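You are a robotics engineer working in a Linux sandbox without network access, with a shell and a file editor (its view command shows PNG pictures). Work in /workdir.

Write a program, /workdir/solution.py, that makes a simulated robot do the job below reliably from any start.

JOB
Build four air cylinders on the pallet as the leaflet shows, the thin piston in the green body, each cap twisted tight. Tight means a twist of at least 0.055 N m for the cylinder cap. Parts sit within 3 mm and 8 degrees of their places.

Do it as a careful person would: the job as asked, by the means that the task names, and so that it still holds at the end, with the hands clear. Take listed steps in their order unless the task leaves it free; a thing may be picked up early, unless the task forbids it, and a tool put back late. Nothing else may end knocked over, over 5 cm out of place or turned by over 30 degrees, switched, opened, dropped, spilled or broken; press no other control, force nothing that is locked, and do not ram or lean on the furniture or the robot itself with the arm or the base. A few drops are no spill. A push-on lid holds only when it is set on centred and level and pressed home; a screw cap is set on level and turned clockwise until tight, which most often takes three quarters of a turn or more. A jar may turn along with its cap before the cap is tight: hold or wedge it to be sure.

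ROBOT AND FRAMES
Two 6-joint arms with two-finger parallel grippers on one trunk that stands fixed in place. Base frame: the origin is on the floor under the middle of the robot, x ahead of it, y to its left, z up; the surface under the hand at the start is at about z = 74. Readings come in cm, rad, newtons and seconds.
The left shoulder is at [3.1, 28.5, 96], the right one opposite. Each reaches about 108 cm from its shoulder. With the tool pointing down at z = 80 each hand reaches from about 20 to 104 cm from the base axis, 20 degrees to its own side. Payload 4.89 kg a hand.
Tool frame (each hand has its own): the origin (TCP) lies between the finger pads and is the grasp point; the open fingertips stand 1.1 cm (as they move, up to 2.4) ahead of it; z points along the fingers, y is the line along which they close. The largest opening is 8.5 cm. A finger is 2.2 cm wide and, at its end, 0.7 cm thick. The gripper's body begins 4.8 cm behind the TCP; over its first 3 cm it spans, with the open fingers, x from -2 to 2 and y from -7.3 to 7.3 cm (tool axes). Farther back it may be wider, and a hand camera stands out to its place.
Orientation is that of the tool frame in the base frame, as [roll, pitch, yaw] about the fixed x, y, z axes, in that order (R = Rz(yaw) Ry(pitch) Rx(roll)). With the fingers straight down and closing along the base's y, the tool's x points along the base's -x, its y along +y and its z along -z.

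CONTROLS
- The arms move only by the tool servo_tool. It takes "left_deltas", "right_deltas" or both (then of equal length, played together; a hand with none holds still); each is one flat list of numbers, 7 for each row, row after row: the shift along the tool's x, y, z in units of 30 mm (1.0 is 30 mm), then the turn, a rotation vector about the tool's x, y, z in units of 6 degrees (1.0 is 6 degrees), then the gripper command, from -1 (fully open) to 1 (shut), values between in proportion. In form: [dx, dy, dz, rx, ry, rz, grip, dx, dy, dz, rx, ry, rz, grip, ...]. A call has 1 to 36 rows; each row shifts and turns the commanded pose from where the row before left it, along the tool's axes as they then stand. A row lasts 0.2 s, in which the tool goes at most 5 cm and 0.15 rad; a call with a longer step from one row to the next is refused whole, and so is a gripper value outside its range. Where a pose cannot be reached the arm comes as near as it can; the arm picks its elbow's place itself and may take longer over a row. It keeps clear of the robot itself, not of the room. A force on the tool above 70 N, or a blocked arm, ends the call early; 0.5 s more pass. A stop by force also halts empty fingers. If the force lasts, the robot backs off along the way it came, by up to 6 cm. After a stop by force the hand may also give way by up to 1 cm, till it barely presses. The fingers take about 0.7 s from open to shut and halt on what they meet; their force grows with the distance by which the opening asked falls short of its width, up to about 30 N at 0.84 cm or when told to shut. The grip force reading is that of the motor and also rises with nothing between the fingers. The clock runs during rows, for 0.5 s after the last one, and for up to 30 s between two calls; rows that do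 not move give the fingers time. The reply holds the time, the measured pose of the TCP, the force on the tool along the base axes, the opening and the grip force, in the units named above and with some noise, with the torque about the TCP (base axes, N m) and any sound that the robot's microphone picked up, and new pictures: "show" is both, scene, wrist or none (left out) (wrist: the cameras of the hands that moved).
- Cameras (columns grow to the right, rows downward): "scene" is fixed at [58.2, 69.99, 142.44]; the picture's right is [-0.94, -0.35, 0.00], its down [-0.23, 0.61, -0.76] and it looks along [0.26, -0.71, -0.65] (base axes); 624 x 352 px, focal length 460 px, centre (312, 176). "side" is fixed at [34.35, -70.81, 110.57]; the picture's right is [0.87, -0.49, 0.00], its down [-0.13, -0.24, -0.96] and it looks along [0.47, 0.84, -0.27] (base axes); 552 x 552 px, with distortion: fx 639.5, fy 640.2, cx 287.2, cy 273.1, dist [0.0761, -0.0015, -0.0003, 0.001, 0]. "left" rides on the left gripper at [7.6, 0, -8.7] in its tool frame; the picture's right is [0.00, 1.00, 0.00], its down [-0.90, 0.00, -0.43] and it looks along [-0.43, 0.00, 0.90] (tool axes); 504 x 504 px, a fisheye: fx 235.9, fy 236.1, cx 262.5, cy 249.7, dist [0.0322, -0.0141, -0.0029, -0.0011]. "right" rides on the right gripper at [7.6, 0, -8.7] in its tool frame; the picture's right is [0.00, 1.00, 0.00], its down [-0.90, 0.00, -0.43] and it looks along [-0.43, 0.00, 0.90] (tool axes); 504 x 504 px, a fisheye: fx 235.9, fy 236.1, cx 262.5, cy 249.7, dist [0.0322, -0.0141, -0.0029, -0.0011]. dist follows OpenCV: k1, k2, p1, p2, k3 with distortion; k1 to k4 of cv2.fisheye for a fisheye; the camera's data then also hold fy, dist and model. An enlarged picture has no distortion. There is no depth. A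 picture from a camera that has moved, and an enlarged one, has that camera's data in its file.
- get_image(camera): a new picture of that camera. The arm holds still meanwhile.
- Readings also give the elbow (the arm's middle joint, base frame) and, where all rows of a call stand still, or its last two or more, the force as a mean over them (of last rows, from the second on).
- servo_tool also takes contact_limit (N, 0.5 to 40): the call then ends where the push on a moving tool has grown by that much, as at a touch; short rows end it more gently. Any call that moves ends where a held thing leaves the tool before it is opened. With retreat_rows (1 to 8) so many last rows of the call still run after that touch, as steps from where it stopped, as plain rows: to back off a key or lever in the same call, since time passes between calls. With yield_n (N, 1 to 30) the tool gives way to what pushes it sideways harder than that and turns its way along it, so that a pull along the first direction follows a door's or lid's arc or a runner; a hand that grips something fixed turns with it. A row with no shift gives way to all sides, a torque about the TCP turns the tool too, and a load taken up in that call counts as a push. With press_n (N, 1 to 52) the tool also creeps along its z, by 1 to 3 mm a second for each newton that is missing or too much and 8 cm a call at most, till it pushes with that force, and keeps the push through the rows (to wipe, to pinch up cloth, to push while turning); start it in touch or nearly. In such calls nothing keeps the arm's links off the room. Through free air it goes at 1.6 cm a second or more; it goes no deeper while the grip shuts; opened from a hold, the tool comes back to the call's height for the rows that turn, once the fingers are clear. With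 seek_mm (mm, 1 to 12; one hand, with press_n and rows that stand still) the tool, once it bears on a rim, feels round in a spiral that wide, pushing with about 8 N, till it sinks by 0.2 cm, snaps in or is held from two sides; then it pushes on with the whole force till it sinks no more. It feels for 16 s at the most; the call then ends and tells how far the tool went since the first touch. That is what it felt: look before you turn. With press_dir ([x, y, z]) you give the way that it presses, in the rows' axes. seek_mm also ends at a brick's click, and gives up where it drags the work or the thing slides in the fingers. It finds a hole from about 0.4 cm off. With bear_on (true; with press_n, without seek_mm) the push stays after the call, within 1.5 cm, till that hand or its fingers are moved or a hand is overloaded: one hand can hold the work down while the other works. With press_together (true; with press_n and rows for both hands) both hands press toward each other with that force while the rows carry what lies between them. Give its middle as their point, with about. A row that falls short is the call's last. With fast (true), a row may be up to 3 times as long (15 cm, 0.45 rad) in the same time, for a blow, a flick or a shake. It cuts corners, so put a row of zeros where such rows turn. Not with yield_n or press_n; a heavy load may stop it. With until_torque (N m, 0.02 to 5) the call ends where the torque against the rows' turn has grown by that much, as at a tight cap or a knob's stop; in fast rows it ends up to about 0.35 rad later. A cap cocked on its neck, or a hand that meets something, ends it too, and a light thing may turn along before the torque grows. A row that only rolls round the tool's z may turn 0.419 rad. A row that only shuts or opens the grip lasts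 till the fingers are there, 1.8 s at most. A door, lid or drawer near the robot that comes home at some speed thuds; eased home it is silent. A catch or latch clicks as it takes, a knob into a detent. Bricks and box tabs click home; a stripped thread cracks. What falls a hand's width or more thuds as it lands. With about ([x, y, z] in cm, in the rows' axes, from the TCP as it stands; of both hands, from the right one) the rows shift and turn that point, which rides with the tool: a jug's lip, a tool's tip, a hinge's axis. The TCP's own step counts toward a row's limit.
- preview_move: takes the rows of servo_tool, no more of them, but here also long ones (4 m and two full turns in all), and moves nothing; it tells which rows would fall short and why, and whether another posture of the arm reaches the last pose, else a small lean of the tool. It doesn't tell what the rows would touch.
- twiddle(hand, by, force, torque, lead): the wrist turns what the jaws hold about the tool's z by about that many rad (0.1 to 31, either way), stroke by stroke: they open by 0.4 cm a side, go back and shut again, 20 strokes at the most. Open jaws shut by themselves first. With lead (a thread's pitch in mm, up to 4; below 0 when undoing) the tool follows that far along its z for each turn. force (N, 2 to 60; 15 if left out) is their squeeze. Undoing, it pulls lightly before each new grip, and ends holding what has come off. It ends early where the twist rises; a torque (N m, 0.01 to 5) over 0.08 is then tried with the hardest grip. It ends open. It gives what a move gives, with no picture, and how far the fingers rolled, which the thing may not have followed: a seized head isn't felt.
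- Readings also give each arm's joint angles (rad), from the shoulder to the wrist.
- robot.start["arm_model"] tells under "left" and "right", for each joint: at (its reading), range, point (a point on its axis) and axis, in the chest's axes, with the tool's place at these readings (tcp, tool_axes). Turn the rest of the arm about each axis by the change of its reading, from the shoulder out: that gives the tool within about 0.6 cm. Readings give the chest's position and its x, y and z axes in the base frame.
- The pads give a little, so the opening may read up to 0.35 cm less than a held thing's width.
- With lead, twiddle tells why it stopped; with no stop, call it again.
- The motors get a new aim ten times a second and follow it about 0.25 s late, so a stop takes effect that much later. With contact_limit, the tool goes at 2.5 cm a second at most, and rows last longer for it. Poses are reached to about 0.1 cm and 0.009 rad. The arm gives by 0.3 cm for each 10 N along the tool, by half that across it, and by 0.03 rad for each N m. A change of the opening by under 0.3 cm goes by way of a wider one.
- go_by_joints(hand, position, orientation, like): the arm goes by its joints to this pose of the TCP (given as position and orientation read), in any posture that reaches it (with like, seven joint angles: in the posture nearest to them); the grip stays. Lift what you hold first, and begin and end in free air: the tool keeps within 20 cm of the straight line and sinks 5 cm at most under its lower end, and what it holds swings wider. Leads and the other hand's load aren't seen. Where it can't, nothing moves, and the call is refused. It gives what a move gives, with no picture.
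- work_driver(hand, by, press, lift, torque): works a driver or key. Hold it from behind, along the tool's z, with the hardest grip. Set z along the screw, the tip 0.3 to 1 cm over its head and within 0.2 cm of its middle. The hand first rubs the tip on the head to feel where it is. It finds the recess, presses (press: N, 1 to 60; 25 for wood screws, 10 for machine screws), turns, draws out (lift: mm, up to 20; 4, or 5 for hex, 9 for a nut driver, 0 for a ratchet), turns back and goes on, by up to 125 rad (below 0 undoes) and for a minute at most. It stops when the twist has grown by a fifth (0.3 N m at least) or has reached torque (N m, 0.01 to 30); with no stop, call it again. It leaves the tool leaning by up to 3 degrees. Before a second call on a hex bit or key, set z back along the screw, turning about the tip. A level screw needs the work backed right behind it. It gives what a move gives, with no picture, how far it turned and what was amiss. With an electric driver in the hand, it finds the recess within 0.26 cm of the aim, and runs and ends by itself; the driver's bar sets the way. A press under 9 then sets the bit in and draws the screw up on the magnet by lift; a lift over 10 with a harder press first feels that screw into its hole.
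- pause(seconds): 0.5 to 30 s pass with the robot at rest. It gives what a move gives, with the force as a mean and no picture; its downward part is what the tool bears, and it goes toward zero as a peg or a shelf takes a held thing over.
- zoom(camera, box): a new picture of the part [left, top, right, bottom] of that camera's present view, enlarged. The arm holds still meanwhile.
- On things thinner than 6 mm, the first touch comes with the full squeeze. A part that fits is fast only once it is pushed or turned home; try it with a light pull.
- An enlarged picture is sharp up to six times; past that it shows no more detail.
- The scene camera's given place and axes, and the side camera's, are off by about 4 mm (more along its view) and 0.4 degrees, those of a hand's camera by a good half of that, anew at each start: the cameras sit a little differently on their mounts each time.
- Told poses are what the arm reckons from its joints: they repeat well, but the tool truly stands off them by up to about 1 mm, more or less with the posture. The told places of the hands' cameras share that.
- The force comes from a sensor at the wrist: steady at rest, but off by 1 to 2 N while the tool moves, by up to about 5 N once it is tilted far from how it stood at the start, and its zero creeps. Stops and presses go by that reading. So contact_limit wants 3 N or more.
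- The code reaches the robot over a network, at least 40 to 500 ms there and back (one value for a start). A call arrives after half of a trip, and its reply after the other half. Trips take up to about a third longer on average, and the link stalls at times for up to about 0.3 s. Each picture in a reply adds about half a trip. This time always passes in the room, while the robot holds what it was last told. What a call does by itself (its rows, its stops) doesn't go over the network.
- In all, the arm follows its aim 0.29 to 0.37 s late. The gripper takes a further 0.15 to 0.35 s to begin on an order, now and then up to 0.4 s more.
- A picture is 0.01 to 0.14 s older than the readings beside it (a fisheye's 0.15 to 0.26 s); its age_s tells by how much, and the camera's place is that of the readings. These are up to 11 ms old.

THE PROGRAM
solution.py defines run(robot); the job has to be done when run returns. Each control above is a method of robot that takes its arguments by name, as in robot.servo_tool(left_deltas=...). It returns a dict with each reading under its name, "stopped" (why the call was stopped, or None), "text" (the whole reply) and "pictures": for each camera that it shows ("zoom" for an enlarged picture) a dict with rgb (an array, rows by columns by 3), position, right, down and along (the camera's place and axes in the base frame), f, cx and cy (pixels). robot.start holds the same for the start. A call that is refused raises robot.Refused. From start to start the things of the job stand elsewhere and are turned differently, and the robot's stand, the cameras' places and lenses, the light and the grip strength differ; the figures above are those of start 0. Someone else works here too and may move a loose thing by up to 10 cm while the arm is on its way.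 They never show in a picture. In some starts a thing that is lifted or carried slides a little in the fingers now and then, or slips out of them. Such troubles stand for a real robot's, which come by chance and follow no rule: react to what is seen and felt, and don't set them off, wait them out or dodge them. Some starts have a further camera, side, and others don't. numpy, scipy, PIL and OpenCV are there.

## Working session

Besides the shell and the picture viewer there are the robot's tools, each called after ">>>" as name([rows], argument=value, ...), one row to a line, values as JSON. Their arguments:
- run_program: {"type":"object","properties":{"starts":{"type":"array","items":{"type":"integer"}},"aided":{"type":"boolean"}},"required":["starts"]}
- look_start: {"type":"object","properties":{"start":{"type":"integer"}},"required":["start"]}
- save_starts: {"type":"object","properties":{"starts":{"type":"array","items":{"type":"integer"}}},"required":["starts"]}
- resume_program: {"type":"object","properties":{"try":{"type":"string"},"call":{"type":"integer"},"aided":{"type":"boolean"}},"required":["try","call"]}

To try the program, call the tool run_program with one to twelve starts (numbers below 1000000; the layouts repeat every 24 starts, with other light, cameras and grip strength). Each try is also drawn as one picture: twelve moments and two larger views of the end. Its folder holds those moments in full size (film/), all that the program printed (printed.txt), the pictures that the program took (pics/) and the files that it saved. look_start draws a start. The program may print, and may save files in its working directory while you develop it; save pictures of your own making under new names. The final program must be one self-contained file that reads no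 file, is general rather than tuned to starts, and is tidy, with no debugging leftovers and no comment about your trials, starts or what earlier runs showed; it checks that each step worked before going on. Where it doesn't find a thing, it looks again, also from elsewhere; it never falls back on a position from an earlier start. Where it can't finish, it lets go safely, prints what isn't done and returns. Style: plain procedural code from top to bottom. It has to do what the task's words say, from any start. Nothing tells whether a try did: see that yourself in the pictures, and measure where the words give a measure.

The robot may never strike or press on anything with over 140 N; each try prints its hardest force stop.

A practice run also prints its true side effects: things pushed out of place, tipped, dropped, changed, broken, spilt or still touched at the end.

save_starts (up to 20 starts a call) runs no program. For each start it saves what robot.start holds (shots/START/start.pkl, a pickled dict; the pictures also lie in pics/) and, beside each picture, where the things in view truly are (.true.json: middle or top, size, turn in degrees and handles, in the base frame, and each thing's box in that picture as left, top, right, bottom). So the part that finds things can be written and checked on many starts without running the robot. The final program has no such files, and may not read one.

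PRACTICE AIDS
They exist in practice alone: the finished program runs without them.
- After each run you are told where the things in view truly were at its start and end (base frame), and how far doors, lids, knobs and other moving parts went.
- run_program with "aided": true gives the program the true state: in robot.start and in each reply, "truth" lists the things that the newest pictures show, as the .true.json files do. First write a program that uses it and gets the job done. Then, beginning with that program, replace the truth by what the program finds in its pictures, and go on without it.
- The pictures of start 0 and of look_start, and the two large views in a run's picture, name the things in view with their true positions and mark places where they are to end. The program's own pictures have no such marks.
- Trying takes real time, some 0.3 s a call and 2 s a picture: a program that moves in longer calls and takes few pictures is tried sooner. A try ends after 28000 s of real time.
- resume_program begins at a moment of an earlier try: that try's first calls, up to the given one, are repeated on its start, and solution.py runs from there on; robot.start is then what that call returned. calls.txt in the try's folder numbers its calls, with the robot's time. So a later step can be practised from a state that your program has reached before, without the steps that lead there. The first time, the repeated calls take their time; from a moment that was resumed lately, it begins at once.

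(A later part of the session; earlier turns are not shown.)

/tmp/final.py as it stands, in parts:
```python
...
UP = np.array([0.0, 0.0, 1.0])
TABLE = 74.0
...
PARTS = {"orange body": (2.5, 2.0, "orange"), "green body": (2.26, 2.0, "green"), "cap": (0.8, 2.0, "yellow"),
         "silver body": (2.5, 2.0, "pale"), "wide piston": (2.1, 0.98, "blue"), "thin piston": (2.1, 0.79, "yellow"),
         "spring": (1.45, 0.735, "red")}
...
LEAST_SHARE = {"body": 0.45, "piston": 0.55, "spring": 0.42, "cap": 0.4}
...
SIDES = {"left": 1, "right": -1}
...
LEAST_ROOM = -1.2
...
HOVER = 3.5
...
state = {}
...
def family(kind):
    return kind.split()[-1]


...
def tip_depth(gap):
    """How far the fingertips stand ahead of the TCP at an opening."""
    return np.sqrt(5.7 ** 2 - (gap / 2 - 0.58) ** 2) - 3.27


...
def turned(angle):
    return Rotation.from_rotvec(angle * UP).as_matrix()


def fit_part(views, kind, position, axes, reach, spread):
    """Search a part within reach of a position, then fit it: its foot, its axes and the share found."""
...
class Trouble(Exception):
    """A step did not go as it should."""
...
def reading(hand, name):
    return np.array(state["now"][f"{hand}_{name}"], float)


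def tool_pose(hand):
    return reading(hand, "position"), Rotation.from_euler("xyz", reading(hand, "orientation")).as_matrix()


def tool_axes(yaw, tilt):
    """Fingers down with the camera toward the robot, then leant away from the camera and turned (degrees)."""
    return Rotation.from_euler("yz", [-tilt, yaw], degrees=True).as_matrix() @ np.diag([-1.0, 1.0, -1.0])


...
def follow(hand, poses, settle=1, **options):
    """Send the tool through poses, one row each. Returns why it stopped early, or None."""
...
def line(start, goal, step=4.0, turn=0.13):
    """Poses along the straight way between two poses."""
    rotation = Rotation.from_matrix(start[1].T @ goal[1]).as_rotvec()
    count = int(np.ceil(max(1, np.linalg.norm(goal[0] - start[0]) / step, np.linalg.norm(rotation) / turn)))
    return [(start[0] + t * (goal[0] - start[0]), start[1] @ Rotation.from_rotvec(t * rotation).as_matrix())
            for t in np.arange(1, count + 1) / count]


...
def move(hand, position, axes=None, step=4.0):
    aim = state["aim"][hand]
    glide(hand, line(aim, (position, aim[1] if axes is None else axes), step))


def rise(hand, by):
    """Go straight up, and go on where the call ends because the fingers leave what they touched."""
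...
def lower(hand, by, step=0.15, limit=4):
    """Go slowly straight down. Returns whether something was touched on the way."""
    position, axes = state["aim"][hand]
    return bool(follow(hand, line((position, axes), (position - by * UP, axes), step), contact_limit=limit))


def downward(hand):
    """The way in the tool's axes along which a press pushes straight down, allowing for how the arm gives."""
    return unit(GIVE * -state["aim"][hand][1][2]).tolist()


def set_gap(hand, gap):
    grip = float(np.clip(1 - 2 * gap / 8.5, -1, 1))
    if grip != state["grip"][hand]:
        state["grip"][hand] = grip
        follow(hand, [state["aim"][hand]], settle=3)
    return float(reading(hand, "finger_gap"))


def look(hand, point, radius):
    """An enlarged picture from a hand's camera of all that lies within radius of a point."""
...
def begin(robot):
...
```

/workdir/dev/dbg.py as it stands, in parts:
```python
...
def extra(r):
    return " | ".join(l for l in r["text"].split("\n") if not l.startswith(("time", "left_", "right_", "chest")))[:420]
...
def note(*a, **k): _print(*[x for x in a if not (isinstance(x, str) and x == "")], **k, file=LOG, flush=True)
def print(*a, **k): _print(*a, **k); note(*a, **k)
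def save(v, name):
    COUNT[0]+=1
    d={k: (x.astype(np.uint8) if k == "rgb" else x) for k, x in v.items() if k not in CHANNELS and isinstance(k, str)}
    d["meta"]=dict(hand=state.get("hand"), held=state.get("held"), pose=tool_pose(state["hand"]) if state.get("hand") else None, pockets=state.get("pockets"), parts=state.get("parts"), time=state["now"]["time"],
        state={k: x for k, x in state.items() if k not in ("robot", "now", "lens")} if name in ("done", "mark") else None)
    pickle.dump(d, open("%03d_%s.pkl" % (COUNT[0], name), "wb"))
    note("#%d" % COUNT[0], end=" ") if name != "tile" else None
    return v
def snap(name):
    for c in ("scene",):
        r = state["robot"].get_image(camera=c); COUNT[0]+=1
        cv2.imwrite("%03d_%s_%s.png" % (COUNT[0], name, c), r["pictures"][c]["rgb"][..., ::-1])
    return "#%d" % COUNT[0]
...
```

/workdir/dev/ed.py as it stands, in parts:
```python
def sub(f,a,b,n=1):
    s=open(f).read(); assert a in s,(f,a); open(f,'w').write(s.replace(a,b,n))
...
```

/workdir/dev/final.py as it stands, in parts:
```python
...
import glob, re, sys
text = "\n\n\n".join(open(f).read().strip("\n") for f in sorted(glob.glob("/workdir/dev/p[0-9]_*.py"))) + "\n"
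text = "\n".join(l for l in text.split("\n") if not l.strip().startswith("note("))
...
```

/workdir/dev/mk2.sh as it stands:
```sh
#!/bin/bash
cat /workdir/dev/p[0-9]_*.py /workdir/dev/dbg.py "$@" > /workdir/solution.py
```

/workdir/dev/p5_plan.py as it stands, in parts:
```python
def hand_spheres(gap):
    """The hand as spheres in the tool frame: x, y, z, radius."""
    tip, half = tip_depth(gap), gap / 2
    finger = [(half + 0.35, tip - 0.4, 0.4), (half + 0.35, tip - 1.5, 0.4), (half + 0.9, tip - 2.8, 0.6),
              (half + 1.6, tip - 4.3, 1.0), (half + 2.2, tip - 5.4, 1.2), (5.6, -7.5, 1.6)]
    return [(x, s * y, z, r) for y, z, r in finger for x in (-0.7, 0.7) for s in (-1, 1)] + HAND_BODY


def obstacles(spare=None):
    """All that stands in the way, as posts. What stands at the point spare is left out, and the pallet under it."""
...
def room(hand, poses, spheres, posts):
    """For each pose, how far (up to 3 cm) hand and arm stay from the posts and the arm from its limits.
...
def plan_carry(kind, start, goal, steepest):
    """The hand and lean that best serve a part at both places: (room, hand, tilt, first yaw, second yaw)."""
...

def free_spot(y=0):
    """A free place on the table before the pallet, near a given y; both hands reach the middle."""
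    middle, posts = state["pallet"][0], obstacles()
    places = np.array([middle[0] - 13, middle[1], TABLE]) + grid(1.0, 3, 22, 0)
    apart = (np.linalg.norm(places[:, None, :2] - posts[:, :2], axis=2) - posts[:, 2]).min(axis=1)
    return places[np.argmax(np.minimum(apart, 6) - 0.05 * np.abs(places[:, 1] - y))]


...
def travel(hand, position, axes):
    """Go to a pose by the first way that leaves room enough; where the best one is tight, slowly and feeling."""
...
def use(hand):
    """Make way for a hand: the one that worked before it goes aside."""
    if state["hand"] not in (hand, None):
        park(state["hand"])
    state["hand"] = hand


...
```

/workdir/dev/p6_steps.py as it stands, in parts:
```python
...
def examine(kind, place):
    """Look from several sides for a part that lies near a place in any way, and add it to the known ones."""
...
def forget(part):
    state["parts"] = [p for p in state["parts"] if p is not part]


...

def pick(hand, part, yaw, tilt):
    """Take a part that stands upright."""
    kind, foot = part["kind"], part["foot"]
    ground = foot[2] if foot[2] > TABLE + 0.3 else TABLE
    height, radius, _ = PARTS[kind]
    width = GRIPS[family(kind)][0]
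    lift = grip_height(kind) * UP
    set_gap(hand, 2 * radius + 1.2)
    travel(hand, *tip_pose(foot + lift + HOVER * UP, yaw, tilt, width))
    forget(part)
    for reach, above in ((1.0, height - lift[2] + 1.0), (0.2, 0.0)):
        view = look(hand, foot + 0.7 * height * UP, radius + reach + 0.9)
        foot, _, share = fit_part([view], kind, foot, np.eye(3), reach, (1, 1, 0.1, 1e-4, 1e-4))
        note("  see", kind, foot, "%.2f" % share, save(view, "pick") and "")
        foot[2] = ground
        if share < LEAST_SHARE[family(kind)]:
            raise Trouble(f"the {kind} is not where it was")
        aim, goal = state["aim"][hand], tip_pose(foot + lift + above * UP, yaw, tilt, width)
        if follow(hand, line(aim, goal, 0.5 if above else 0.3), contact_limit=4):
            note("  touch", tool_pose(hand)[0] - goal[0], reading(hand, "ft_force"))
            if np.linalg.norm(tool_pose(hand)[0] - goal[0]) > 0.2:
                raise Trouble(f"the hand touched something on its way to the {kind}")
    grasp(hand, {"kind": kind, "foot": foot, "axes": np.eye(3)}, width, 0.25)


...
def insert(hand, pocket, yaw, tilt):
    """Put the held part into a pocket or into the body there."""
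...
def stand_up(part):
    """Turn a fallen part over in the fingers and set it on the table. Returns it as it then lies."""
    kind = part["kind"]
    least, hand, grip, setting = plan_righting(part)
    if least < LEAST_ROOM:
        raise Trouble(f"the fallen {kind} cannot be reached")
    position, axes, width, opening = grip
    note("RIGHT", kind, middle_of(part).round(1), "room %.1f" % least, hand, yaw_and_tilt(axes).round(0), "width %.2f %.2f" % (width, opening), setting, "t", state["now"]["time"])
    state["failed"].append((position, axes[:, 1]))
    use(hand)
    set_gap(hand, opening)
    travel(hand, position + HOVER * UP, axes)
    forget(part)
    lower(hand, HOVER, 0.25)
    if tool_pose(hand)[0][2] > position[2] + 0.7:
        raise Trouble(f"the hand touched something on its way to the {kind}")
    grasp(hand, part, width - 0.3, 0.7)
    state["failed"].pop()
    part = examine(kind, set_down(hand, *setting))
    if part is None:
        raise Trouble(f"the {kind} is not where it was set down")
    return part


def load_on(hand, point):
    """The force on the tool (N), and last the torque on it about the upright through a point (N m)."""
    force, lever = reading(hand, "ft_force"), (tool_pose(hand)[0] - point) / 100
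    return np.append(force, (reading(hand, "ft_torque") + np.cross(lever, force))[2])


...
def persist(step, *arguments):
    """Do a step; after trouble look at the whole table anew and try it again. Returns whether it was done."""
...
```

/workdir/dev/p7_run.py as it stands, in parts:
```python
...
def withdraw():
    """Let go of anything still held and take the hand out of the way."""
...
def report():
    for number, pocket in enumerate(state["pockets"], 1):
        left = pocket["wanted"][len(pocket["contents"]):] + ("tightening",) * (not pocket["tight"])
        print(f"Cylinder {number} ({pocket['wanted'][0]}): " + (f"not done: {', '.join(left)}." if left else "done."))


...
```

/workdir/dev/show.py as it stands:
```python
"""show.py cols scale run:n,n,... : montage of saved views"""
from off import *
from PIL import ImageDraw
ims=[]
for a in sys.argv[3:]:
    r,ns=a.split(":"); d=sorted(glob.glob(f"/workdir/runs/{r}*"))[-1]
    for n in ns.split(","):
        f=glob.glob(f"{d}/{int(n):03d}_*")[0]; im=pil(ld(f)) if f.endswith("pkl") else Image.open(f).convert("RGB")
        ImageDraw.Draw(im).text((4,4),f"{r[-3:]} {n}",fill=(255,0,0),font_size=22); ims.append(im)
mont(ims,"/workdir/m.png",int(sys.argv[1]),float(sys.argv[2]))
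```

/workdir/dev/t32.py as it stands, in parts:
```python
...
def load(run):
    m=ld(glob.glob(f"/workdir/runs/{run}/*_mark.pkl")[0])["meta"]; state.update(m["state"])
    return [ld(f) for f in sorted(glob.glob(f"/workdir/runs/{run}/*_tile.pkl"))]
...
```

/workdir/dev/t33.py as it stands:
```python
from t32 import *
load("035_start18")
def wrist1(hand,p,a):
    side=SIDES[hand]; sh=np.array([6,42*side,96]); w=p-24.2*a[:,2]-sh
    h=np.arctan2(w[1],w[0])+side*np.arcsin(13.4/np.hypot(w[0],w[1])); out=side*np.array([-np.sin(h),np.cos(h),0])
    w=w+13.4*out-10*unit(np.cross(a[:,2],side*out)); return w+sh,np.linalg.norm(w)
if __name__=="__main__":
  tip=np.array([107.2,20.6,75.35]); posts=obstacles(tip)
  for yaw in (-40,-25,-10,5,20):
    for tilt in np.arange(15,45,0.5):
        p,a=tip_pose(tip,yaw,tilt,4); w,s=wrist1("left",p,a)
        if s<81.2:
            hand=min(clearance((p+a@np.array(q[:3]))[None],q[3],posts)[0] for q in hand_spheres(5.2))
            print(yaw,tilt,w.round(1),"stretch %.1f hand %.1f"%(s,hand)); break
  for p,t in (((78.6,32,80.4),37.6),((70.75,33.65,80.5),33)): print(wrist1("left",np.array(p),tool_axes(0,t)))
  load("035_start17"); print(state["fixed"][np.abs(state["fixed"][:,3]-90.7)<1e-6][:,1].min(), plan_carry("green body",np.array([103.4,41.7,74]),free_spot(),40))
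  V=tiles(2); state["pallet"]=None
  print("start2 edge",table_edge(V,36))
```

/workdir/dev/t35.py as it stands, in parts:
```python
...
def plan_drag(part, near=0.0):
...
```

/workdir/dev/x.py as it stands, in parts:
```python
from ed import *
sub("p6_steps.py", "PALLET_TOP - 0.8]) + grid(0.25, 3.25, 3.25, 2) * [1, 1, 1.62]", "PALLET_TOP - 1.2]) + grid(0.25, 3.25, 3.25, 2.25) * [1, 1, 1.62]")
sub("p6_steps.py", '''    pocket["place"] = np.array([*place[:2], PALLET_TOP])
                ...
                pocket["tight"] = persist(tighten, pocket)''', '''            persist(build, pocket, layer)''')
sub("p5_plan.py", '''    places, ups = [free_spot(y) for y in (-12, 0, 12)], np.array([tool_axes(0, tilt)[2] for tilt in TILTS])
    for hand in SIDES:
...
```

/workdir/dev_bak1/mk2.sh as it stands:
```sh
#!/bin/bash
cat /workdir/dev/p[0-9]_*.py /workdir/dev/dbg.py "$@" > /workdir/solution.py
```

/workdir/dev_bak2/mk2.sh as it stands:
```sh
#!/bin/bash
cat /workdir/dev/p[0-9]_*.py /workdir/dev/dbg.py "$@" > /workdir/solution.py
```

```bash
cd /workdir && cp -r dev dev_bak4 2>/dev/null; cat dev/ed.py; cat > /tmp/edit1.py <<'EOF'
import sys; sys.path.insert(0,"/workdir/dev")
def rep(f,a,b):
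    f="/workdir/dev/"+f; t=open(f).read(); assert t.count(a)==1,(t.count(a),a); open(f,"w").write(t.replace(a,b))
rep("p5_plan.py",'''def free_spot(y=0):''','''def plan_drag(part):
    """The best way to draw a body nearer with one fingertip on its top: (room, hand, opening, pose, shift).

    The other finger is the nearer one, as far off as keeps it clear of the table.
    """
    height, radius, _ = PARTS[part["kind"]]
    posts, plans = obstacles(part["foot"]), []
    for hand, tilt, side in product(SIDES, range(16, 41, 2), (-1, 1)):
        gap, options = (height - 0.3) / np.sin(np.radians(tilt)) - 0.7, []
        tip = (0, side * gap / 2, tip_depth(gap))
        for yaw, heading in product(range(-30, 31, 5), (0, -0.4, 0.4)):
            axes, back = tool_axes(yaw, tilt) @ turned(side * np.pi / 2), -turned(heading)[:, 0]
            options.append(((part["foot"] + height * UP + 0.5 * back - axes @ tip, axes), 6 * back))
        poses = [(position + s, axes) for (position, axes), shift in options for s in (HOVER * UP, 0, shift / 2, shift)]
        rooms = room(hand, poses, hand_spheres(gap) + [(*tip, radius)], posts).reshape(-1, 4).min(axis=1)
        plans.append((rooms.max(), hand, gap, *options[np.argmax(rooms)]))
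    return max(plans, key=lambda plan: plan[0])


def free_spot(y=0):''')
rep("p6_steps.py",'''def pick(hand, part, yaw, tilt):
    """Take a part that stands upright."""
    kind, foot = part["kind"], part["foot"]
    ground = foot[2] if foot[2] > TABLE + 0.3 else TABLE
''','''def see_standing(hand, kind, foot, reach):
    """Measure the foot of a part that stands within reach of where it was."""
    height, radius, _ = PARTS[kind]
    view = look(hand, foot + 0.7 * height * UP, radius + reach + 0.9)
    place, _, share = fit_part([view], kind, foot, np.eye(3), reach, (1, 1, 0.1, 1e-4, 1e-4))
    note("  see", kind, place, "%.2f" % share, save(view, "pick") and "")
    if share < LEAST_SHARE[family(kind)]:
        raise Trouble(f"the {kind} is not where it was")
    return np.array([*place[:2], foot[2] if foot[2] > TABLE + 0.3 else TABLE])


def pick(hand, part, yaw, tilt):
    """Take a part that stands upright."""
    kind, foot = part["kind"], part["foot"]
''')
rep("p6_steps.py",'''        view = look(hand, foot + 0.7 * height * UP, radius + reach + 0.9)
        foot, _, share = fit_part([view], kind, foot, np.eye(3), reach, (1, 1, 0.1, 1e-4, 1e-4))
        note("  see", kind, foot, "%.2f" % share, save(view, "pick") and "")
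        foot[2] = ground
        if share < LEAST_SHARE[family(kind)]:
            raise Trouble(f"the {kind} is not where it was")
''','''        foot = see_standing(hand, kind, foot, reach)
''')
rep("p6_steps.py",'''def load_on(hand, point):''','''def drag(part):
    """Draw a body that is too far off to be gripped nearer. Returns it as it then stands."""
    kind = part["kind"]
    least, hand, gap, (position, axes), shift = plan_drag(part)
    note("DRAG", kind, part["foot"].round(1), "room %.1f" % least, hand, "gap %.1f" % gap, axes[:, 2], axes[:, 0], shift, "t", state["now"]["time"])
    if least < LEAST_ROOM:
        raise Trouble(f"the {kind} cannot be reached")
    use(hand)
    set_gap(hand, gap)
    travel(hand, position + HOVER * UP, axes)
    forget(part)
    foot = see_standing(hand, kind, part["foot"], 1.0)
    position = position + foot - part["foot"]
    move(hand, position + 0.7 * UP, step=0.7)
    touched = lower(hand, 1.1)
    note("  drag touch", touched, tool_pose(hand)[0] - position, reading(hand, "ft_force"), snap("drag"))
    if not touched or tool_pose(hand)[0][2] > position[2] + 0.3:
        raise Trouble(f"the fingertip did not come down on the {kind}")
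    aim = state["aim"][hand]
    follow(hand, line(aim, (aim[0] + shift, aim[1]), 0.4), press_n=4, press_dir=downward(hand))
    note("  dragged", tool_pose(hand)[0] - position, reading(hand, "ft_force"), extra(state["now"]), save(look(hand, foot + shift + UP, 6), "drag") and "")
    rise(hand, HOVER)
    part = examine(kind, foot + shift)
    if part is None:
        raise Trouble(f"the {kind} did not come along")
    return part


def load_on(hand, point):''')
rep("p6_steps.py",'''        if least < LEAST_ROOM:
            raise Trouble(f"the {kind} cannot be reached")
        use(hand)
        pick(hand, part, yaw, tilt)''','''        if least < LEAST_ROOM:
            if family(kind) != "body" or part["foot"][0] < state["pallet"][0][0]:
                raise Trouble(f"the {kind} cannot be reached")
            part = drag(part)
            continue
        use(hand)
        pick(hand, part, yaw, tilt)''')
EOF
python3 /tmp/edit1.py && cat > dev/t37.py <<'EOF'
from t33 import *
import time
load("035_start18")
for foot in ([107.2,20.6,74],[110,28,74],[108,25,74],[106,28,74],[104,19,74]):
    t=time.time(); p=plan_drag({"kind":"orange body","foot":np.array(foot,float)})
    print(foot,"%.2f"%p[0],p[1],"%.1f"%p[2],p[3][1][:,2],p[3][1][:,0],p[4],wrist1(p[1],*p[3]),"%.1fs"%(time.time()-t), "grip", plan_carry("orange body",np.array(foot,float),free_spot(),40)[0].round(1), "then", plan_carry("orange body",foot+p[4],free_spot(),40))
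EOF
cd dev && python3 t37.py
```

```text
def sub(f,a,b,n=1):
    s=open(f).read(); assert a in s,(f,a); open(f,'w').write(s.replace(a,b,n))
def between(f,start,end,new):
    s=open(f).read(); i=s.index(start); j=s.index(end,i) if end else len(s); open(f,'w').write(s[:i]+new+s[j:])
[107.2, 20.6, 74] 0.06 left 2.7 [ 0.583  0.272 -0.766] [-0.423  0.906 -0.   ] [-6. -0. -0.] (array([84.569, 27.608, 90.337]), np.float64(80.0766072132984)) 1.5s grip -5.4 then (np.float64(0.779900816290521), 'left', np.float64(17.5), np.int64(-40), np.int64(0))
[110, 28, 74] -2.78 left 5.2 [ 0.362 -0.097 -0.927] [-0.259 -0.966 -0.   ] [-6. -0. -0.] (array([87.982, 44.3  , 96.273]), np.float64(82.01487521892602)) 2.0s grip -7.9 then (np.float64(-0.687654421320417), 'left', np.float64(20.0), np.int64(20), np.int64(0))
[108, 25, 74] -0.66 left 5.7 [ 0.31  -0.145 -0.94 ] [-0.423 -0.906 -0.   ] [-6. -0. -0.] (array([87.256, 43.179, 96.981]), np.float64(81.27072622645683)) 1.5s grip -5.6 then (np.float64(0.6674260630455962), 'left', np.float64(15.0), np.int64(-10), np.int64(0))
[106, 28, 74] 0.43 left 7.3 [ 0.259  0.094 -0.961] [ 0.342 -0.94  -0.   ] [-6. -0. -0.] (array([86.517, 38.216, 97.68 ]), np.float64(80.62344549564209)) 1.9s grip -2.6 then (np.float64(1.0271073949606726), 'left', np.float64(17.5), np.int64(40), np.int64(0))
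[104, 19, 74] 0.36 left 7.3 [ 0.239 -0.138 -0.961] [-0.5   -0.866 -0.   ] [-6. -0. -0.] (array([85.296, 38.151, 97.767]), np.float64(79.4092533850238)) 1.4s grip -1.2 then (1.5, 'left', np.float64(12.5), np.int64(-30), np.int64(0))
```

```bash
cd /workdir && cat > dev/e24.py <<'EOF'
def run(robot):
    begin(robot)
    if persist(prepare):
        note("", save(look(state["hand"], np.array([80,0,74.]), 10), "mark") and "")
        for layer, pocket in product(range(1), sorted(state["pockets"], key=lambda p: -p["place"][1])):
            persist(build, pocket, layer)
    withdraw()
    report()
EOF
dev/mk2.sh dev/e24.py
```

```text
(no output)
```

>>> run_program(starts=[18])

```text
start 18: the program ran to its end; ended at 278 s after 120 calls; force stops 0; side effects: none; picture: runs/038_start18/film.png
truly, at the start (base frame, cm): assembly pallet middle [88.0, 1.9, 76.0], turned 4.0 degrees; wide-bore cylinder body middle [107.2, 20.6, 75.2], turned 70.0 degrees; wide piston middle [78.1, 10.0, 75.0], turned 125.0 degrees; coil spring middle [92.1, -32.2, 74.7], turned -10.0 degrees; narrow-bore cylinder body middle [73.3, 25.0, 75.1], turned -159.0 degrees; thin piston middle [86.0, -11.8, 75.0], turned 43.0 degrees; wide-bore cylinder body middle [88.7, 19.0, 75.2], turned -166.0 degrees; wide piston middle [73.6, 4.1, 75.0], turned 109.0 degrees; coil spring middle [90.1, -15.9, 74.7], turned -91.0 degrees; wide-bore cylinder body middle [82.3, 17.1, 75.2], turned -173.0 degrees; wide piston middle [69.4, 7.8, 75.0], turned 139.0 degrees; coil spring middle [71.3, -20.2, 74.7], turned 50.0 degrees; cylinder cap middle [88.2, -21.6, 74.4], turned -170.0 degrees; cylinder cap middle [81.7, -21.7, 74.4], turned -2.0 degrees; cylinder cap middle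 [76.3, -28.7, 74.4], turned -125.0 degrees; cylinder cap middle [78.0, -14.8, 74.4], turned 53.0 degrees
truly, at the end (base frame, cm): assembly pallet middle [88.0, 1.5, 76.0], turned 3.0 degrees; wide-bore cylinder body middle [85.0, -4.4, 78.7], turned 124.0 degrees; wide piston middle [78.1, 10.0, 75.0], turned 125.0 degrees; coil spring middle [92.1, -32.2, 74.7], turned -10.0 degrees; narrow-bore cylinder body middle [84.5, 7.1, 78.6], turned -160.0 degrees; thin piston middle [86.0, -11.8, 75.0], turned 43.0 degrees; coil spring middle [83.7, 22.0, 74.7], turned -88.0 degrees; wide-bore cylinder body middle [91.5, -4.1, 78.7], turned 147.0 degrees; wide piston middle [73.6, 4.1, 75.0], turned 109.0 degrees; coil spring middle [90.1, -15.9, 74.7], turned -91.0 degrees; wide-bore cylinder body middle [91.0, 7.4, 78.7], turned 166.0 degrees; wide piston middle [69.4, 7.8, 75.0], turned 139.0 degrees; coil spring middle [71.3, -20.2, 74.7], turned 50.0 degrees; cylinder cap middle [88.2, -21.6, 74.4], turned -170.0 degrees; cylinder cap middle [81.7, -21.7, 74.4], turned -2.0 degrees; cylinder cap middle [76.3, -28.7, 74.4], turned -125.0 degrees
Cylinder 1 (orange body): not done: wide piston, spring, cap, tightening.
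Cylinder 2 (silver body): not done: wide piston, spring, cap, tightening.
Cylinder 3 (green body): not done: thin piston, spring, cap, tightening.
Cylinder 4 (orange body): not done: wide piston, spring, cap, tightening.
```

```bash
cd /workdir && cut -c1-260 runs/038_start18/log.txt; ls runs/038_start18 | grep -i -E "drag|pick|stray"
```

```text
calib left [ 0.1    0.088 -0.226] 0.9423076923076923
calib right [-0.011 -0.059  0.088] 0.9134615384615384
overview (38, 14, -10, -32) 0
pallet [88.141  1.789 78.04 ] 0.91
parts oran(82,17) oran(108,21) gree(73,25) cap(78,-15) cap(82,-22) cap(88,-22) cap(76,-29) silv(89,19) wide(78,10) wide(74,4) wide(70,8) thin(86,-12) spri(84,22) spri(92,-32) spri(90,-16) spri(71,-20)
#9 
ADD orange body [82.4 17.1] -> [91.1  7.8] room 1.5 left tilt 5.0 yaws 20 0 via None t 44.6
#10   see orange body [82.344 17.093 74.045] 0.76
#11   see orange body [82.331 17.116 74.041] 0.71
  gap 4.01 4.0 34.5
#12   held [0.072 0.002 0.033] [-0.4 -0.2] 0.66 gap 4.01  mouth [-0.084  0.083  0.004] 1.00
#13   held [ 0.019  0.    -0.008] [-0.7 -0.1] 0.65 gap 4.01  mouth [ 0.012 -0.035  0.003] 1.00
  miss [-0.001 -0.006 -0.009]
  sunk [ 0.019  0.007 -0.569] [-0.3 -0.1  0.9]
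#14   seated [ 0.006 -0.008  0.061] [-0.2 -0. ] 0.74
ADD green body [73.4 25. ] -> [84.4  7.3] room 1.5 left tilt 0.0 yaws 0 0 via None t 92.0
#15   see green body [73.365 25.026 74.046] 0.83
#16   see green body [73.37  25.013 74.057] 0.74
  gap 3.94 4.0 34.4
#17   held [0.031 0.001 0.005] [-0.4  0. ] 0.68 gap 3.94  mouth [-0.063  0.031  0.004] 1.00
#18   held [ 0.013  0.    -0.009] [-0.7 -0. ] 0.68 gap 3.94  mouth [ 0.031 -0.007  0.002] 1.00
  miss [0.012 0.011 0.004]
  sunk [ 0.019 -0.019 -0.556] [ 0.2 -0.2  1. ]
#19   seated [-0.011  0.019  0.065] [-0.4 -0.1] 0.78
ADD silver body [88.8 19.1] -> [91.8 -3.8] room 1.5 left tilt 17.5 yaws 25 -25 via None t 120.8
#20   see silver body [88.725 19.011 74.041] 0.79
#21   see silver body [88.711 19.039 74.06 ] 0.69
  gap 4.01 4.0 36.8
#22   held [ 0.041 -0.021  0.017] [-0.3  0.2] 0.64 gap 4.01  mouth [-0.007  0.071  0.003] 0.74
#23   held [-0.009  0.007  0.012] [-0.2  0.3] 0.58 gap 4.01  mouth [0.041 0.015 0.003] 0.94
  miss [ 0.021  0.009 -0.014]
  sunk [ 0.037 -0.004  0.117] [0.1 0.  1.8]
  sought {'press_n': 4} [0.03  0.002 0.107] [-0.3  0.   3.7] left joints allow a turn about the tool's z of: [2.967, -3.142]
  sought {'press_n': 7, 'seek_mm': 3} [-0.311 -0.473 -0.575] [ 5.1 -0.4  7.8] left joints allow a turn about the tool's z of: [2.967, -2.967] | the left tool went since the first touch: [-0.34, -0.46, -0.68]
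#24   seated [-0.358 -0.442  0.128] [-0.1 -0. ] 0.74
ADD orange body [107.5  20.7] -> [85.2 -4.2] room -5.9 left tilt 25.0 yaws -20 0 via [72.141 -3.211 74.   ] t 168.3
DRAG orange body [107.5  20.7  74. ] room -0.1 left gap 2.9 [ 0.558  0.26  -0.788] [-0.423  0.906 -0.   ] [-5.526 -2.337 -0.   ] t 168.3
#25   see orange body [107.312  20.587  74.104] 0.73
  drag touch True [-0.085  0.021 -0.029] [ 0.6 -0.9  3.2] #26
#27   dragged [-5.645 -2.189 -0.049] [ 2.2 -0.5  6.4] left joints allow a turn about the tool's z of: [1.92, -4.014]
#28 #29 #30   ribs 0.996EXAMINE orange body [101.8  18.3  74. ] [101.94  18.46  75.34] [-0. -0.  1.] 0.97
ADD orange body [101.9  18.5] -> [85.2 -4.2] room -0.1 left tilt 22.5 yaws -55 0 via None t 212.8
  travel left [101.7  18.8  81.2] [0.  1.9 0. ]
#31   see orange body [101.911  18.438  74.084] 0.81
#32   see orange body [101.932  18.421  74.061] 0.69
  gap 4.01 4.0 39.1
#33   held [0.115 0.007 0.019] [-0.8 -0. ] 0.63 gap 4.01  mouth [-0.108 -0.19   0.003] 0.65
#34   held [ 0.018 -0.004  0.007] [-1.3 -0. ] 0.62 gap 4.01  mouth [0.022 0.004 0.002] 0.92
  miss [ 0.032 -0.018 -0.027]  miss [ 0.032  0.012 -0.017]  miss [ 0.002 -0.028  0.023]
  sunk [-0.008 -0.058 -0.557] [ 0.8 -0.4  1.6]
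#35   seated [-0.119 -0.069  0.069] [-0.4  0. ] 0.73
Cylinder 1 (orange body): not done: wide piston, spring, cap, tightening.
Cylinder 2 (silver body): not done: wide piston, spring, cap, tightening.
Cylinder 3 (green body): not done: thin piston, spring, cap, tightening.
Cylinder 4 (orange body): not done: wide piston, spring, cap, tightening.
010_pick.pkl
011_pick.pkl
015_pick.pkl
016_pick.pkl
020_pick.pkl
021_pick.pkl
025_pick.pkl
026_drag_scene.png
027_drag.pkl
028_stray.pkl
029_stray.pkl
030_stray.pkl
031_pick.pkl
032_pick.pkl
```

```bash
cd /workdir/dev && python3 show.py 3 0.85 038:25,26,27,22,23,24
```

```text
(no output)
```

View /workdir/m.png

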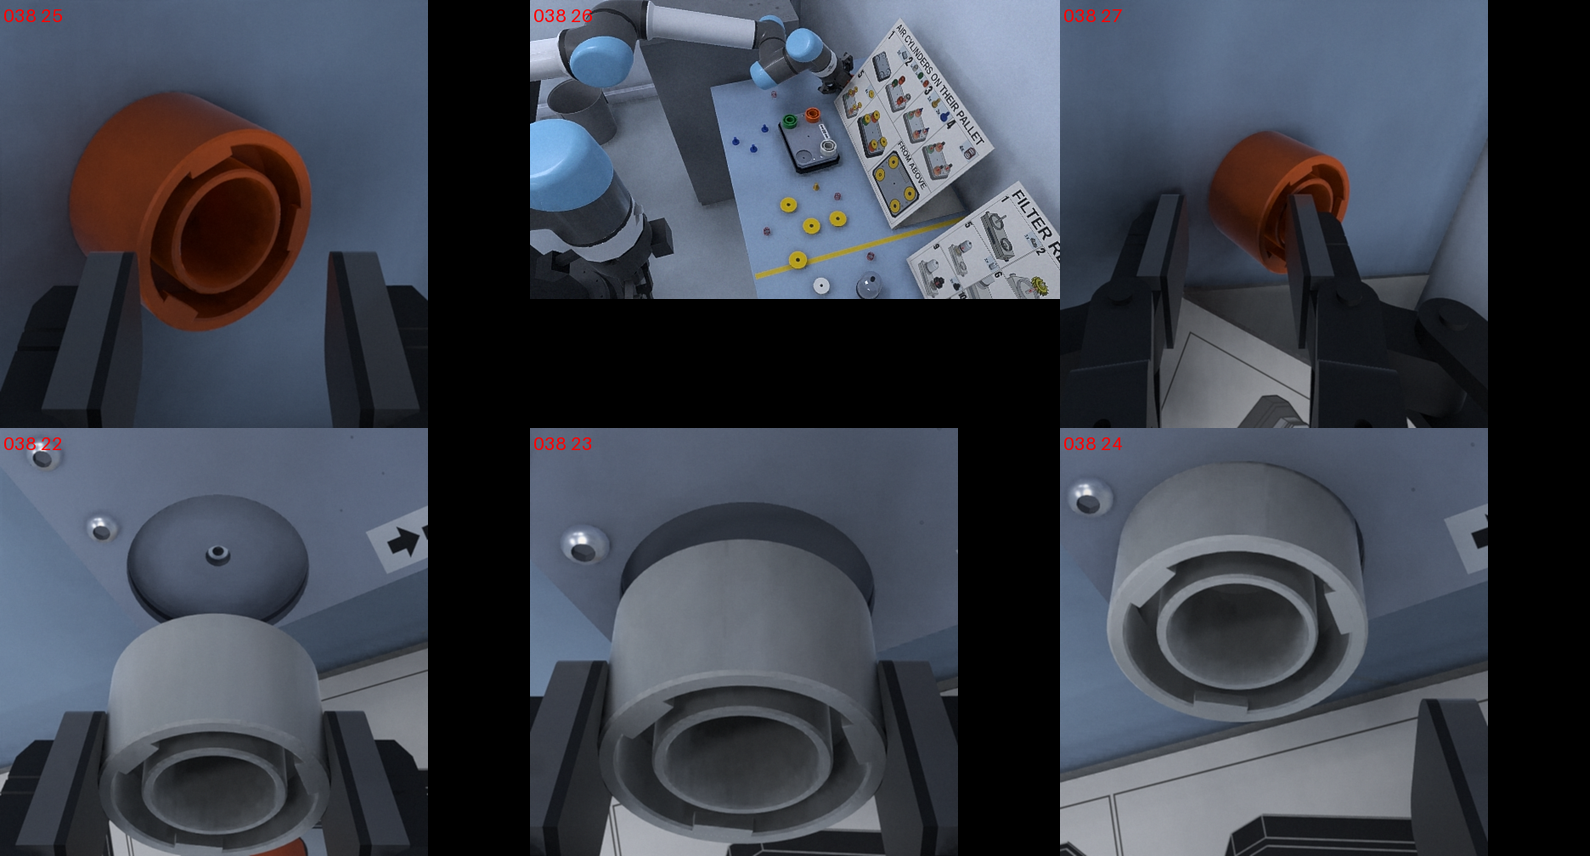

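```bash
cd /workdir && python3 - <<'EOF'
import sys; sys.path.insert(0,"dev")
from ed import sub
sub("dev/p6_steps.py",''', reading(hand, "ft_force"), snap("drag"))''',''', reading(hand, "ft_force"))''')
sub("dev/p6_steps.py",''', save(look(hand, foot + shift + UP, 6), "drag") and "")''',''')''')
EOF
dev/mk2.sh; cat pr.sh rec.sh
```

```text
#!/bin/bash
f=$(ls -d /workdir/runs/${1:-*}* | tail -1); echo $f
sed -e 's/left joints allow a turn[^]]*\]//; s/right joints allow a turn[^]]*\]//; s/the commanded pose now.*//; s/the force on the tool changed by as much as was asked/touch/g' $(ls $f/log.txt $f/printed.txt 2>/dev/null | head -1) | cut -c1-${2:-240}
#!/bin/bash
f=$(ls -d /workdir/runs/$1* | tail -1)
grep -E "EXAMINE|RIGHT|Trouble|^  touch|set down|glide failed" $f/log.txt | sed -e 's/  ribs [0-9.]*//; s/np.int64//g; s/array//; s/  */ /g; s/\[ /[/g; s/ \]/]/g; s/ t [0-9.]*$//; s/#[0-9]* #[0-9]* #/#/; s/EXAMINE/EX/; s/Trouble: the hand touched something on its way to the/TOUCH/; s/Trouble: the fingers missed the/MISSED/' | cut -c1-${2:-130}
```

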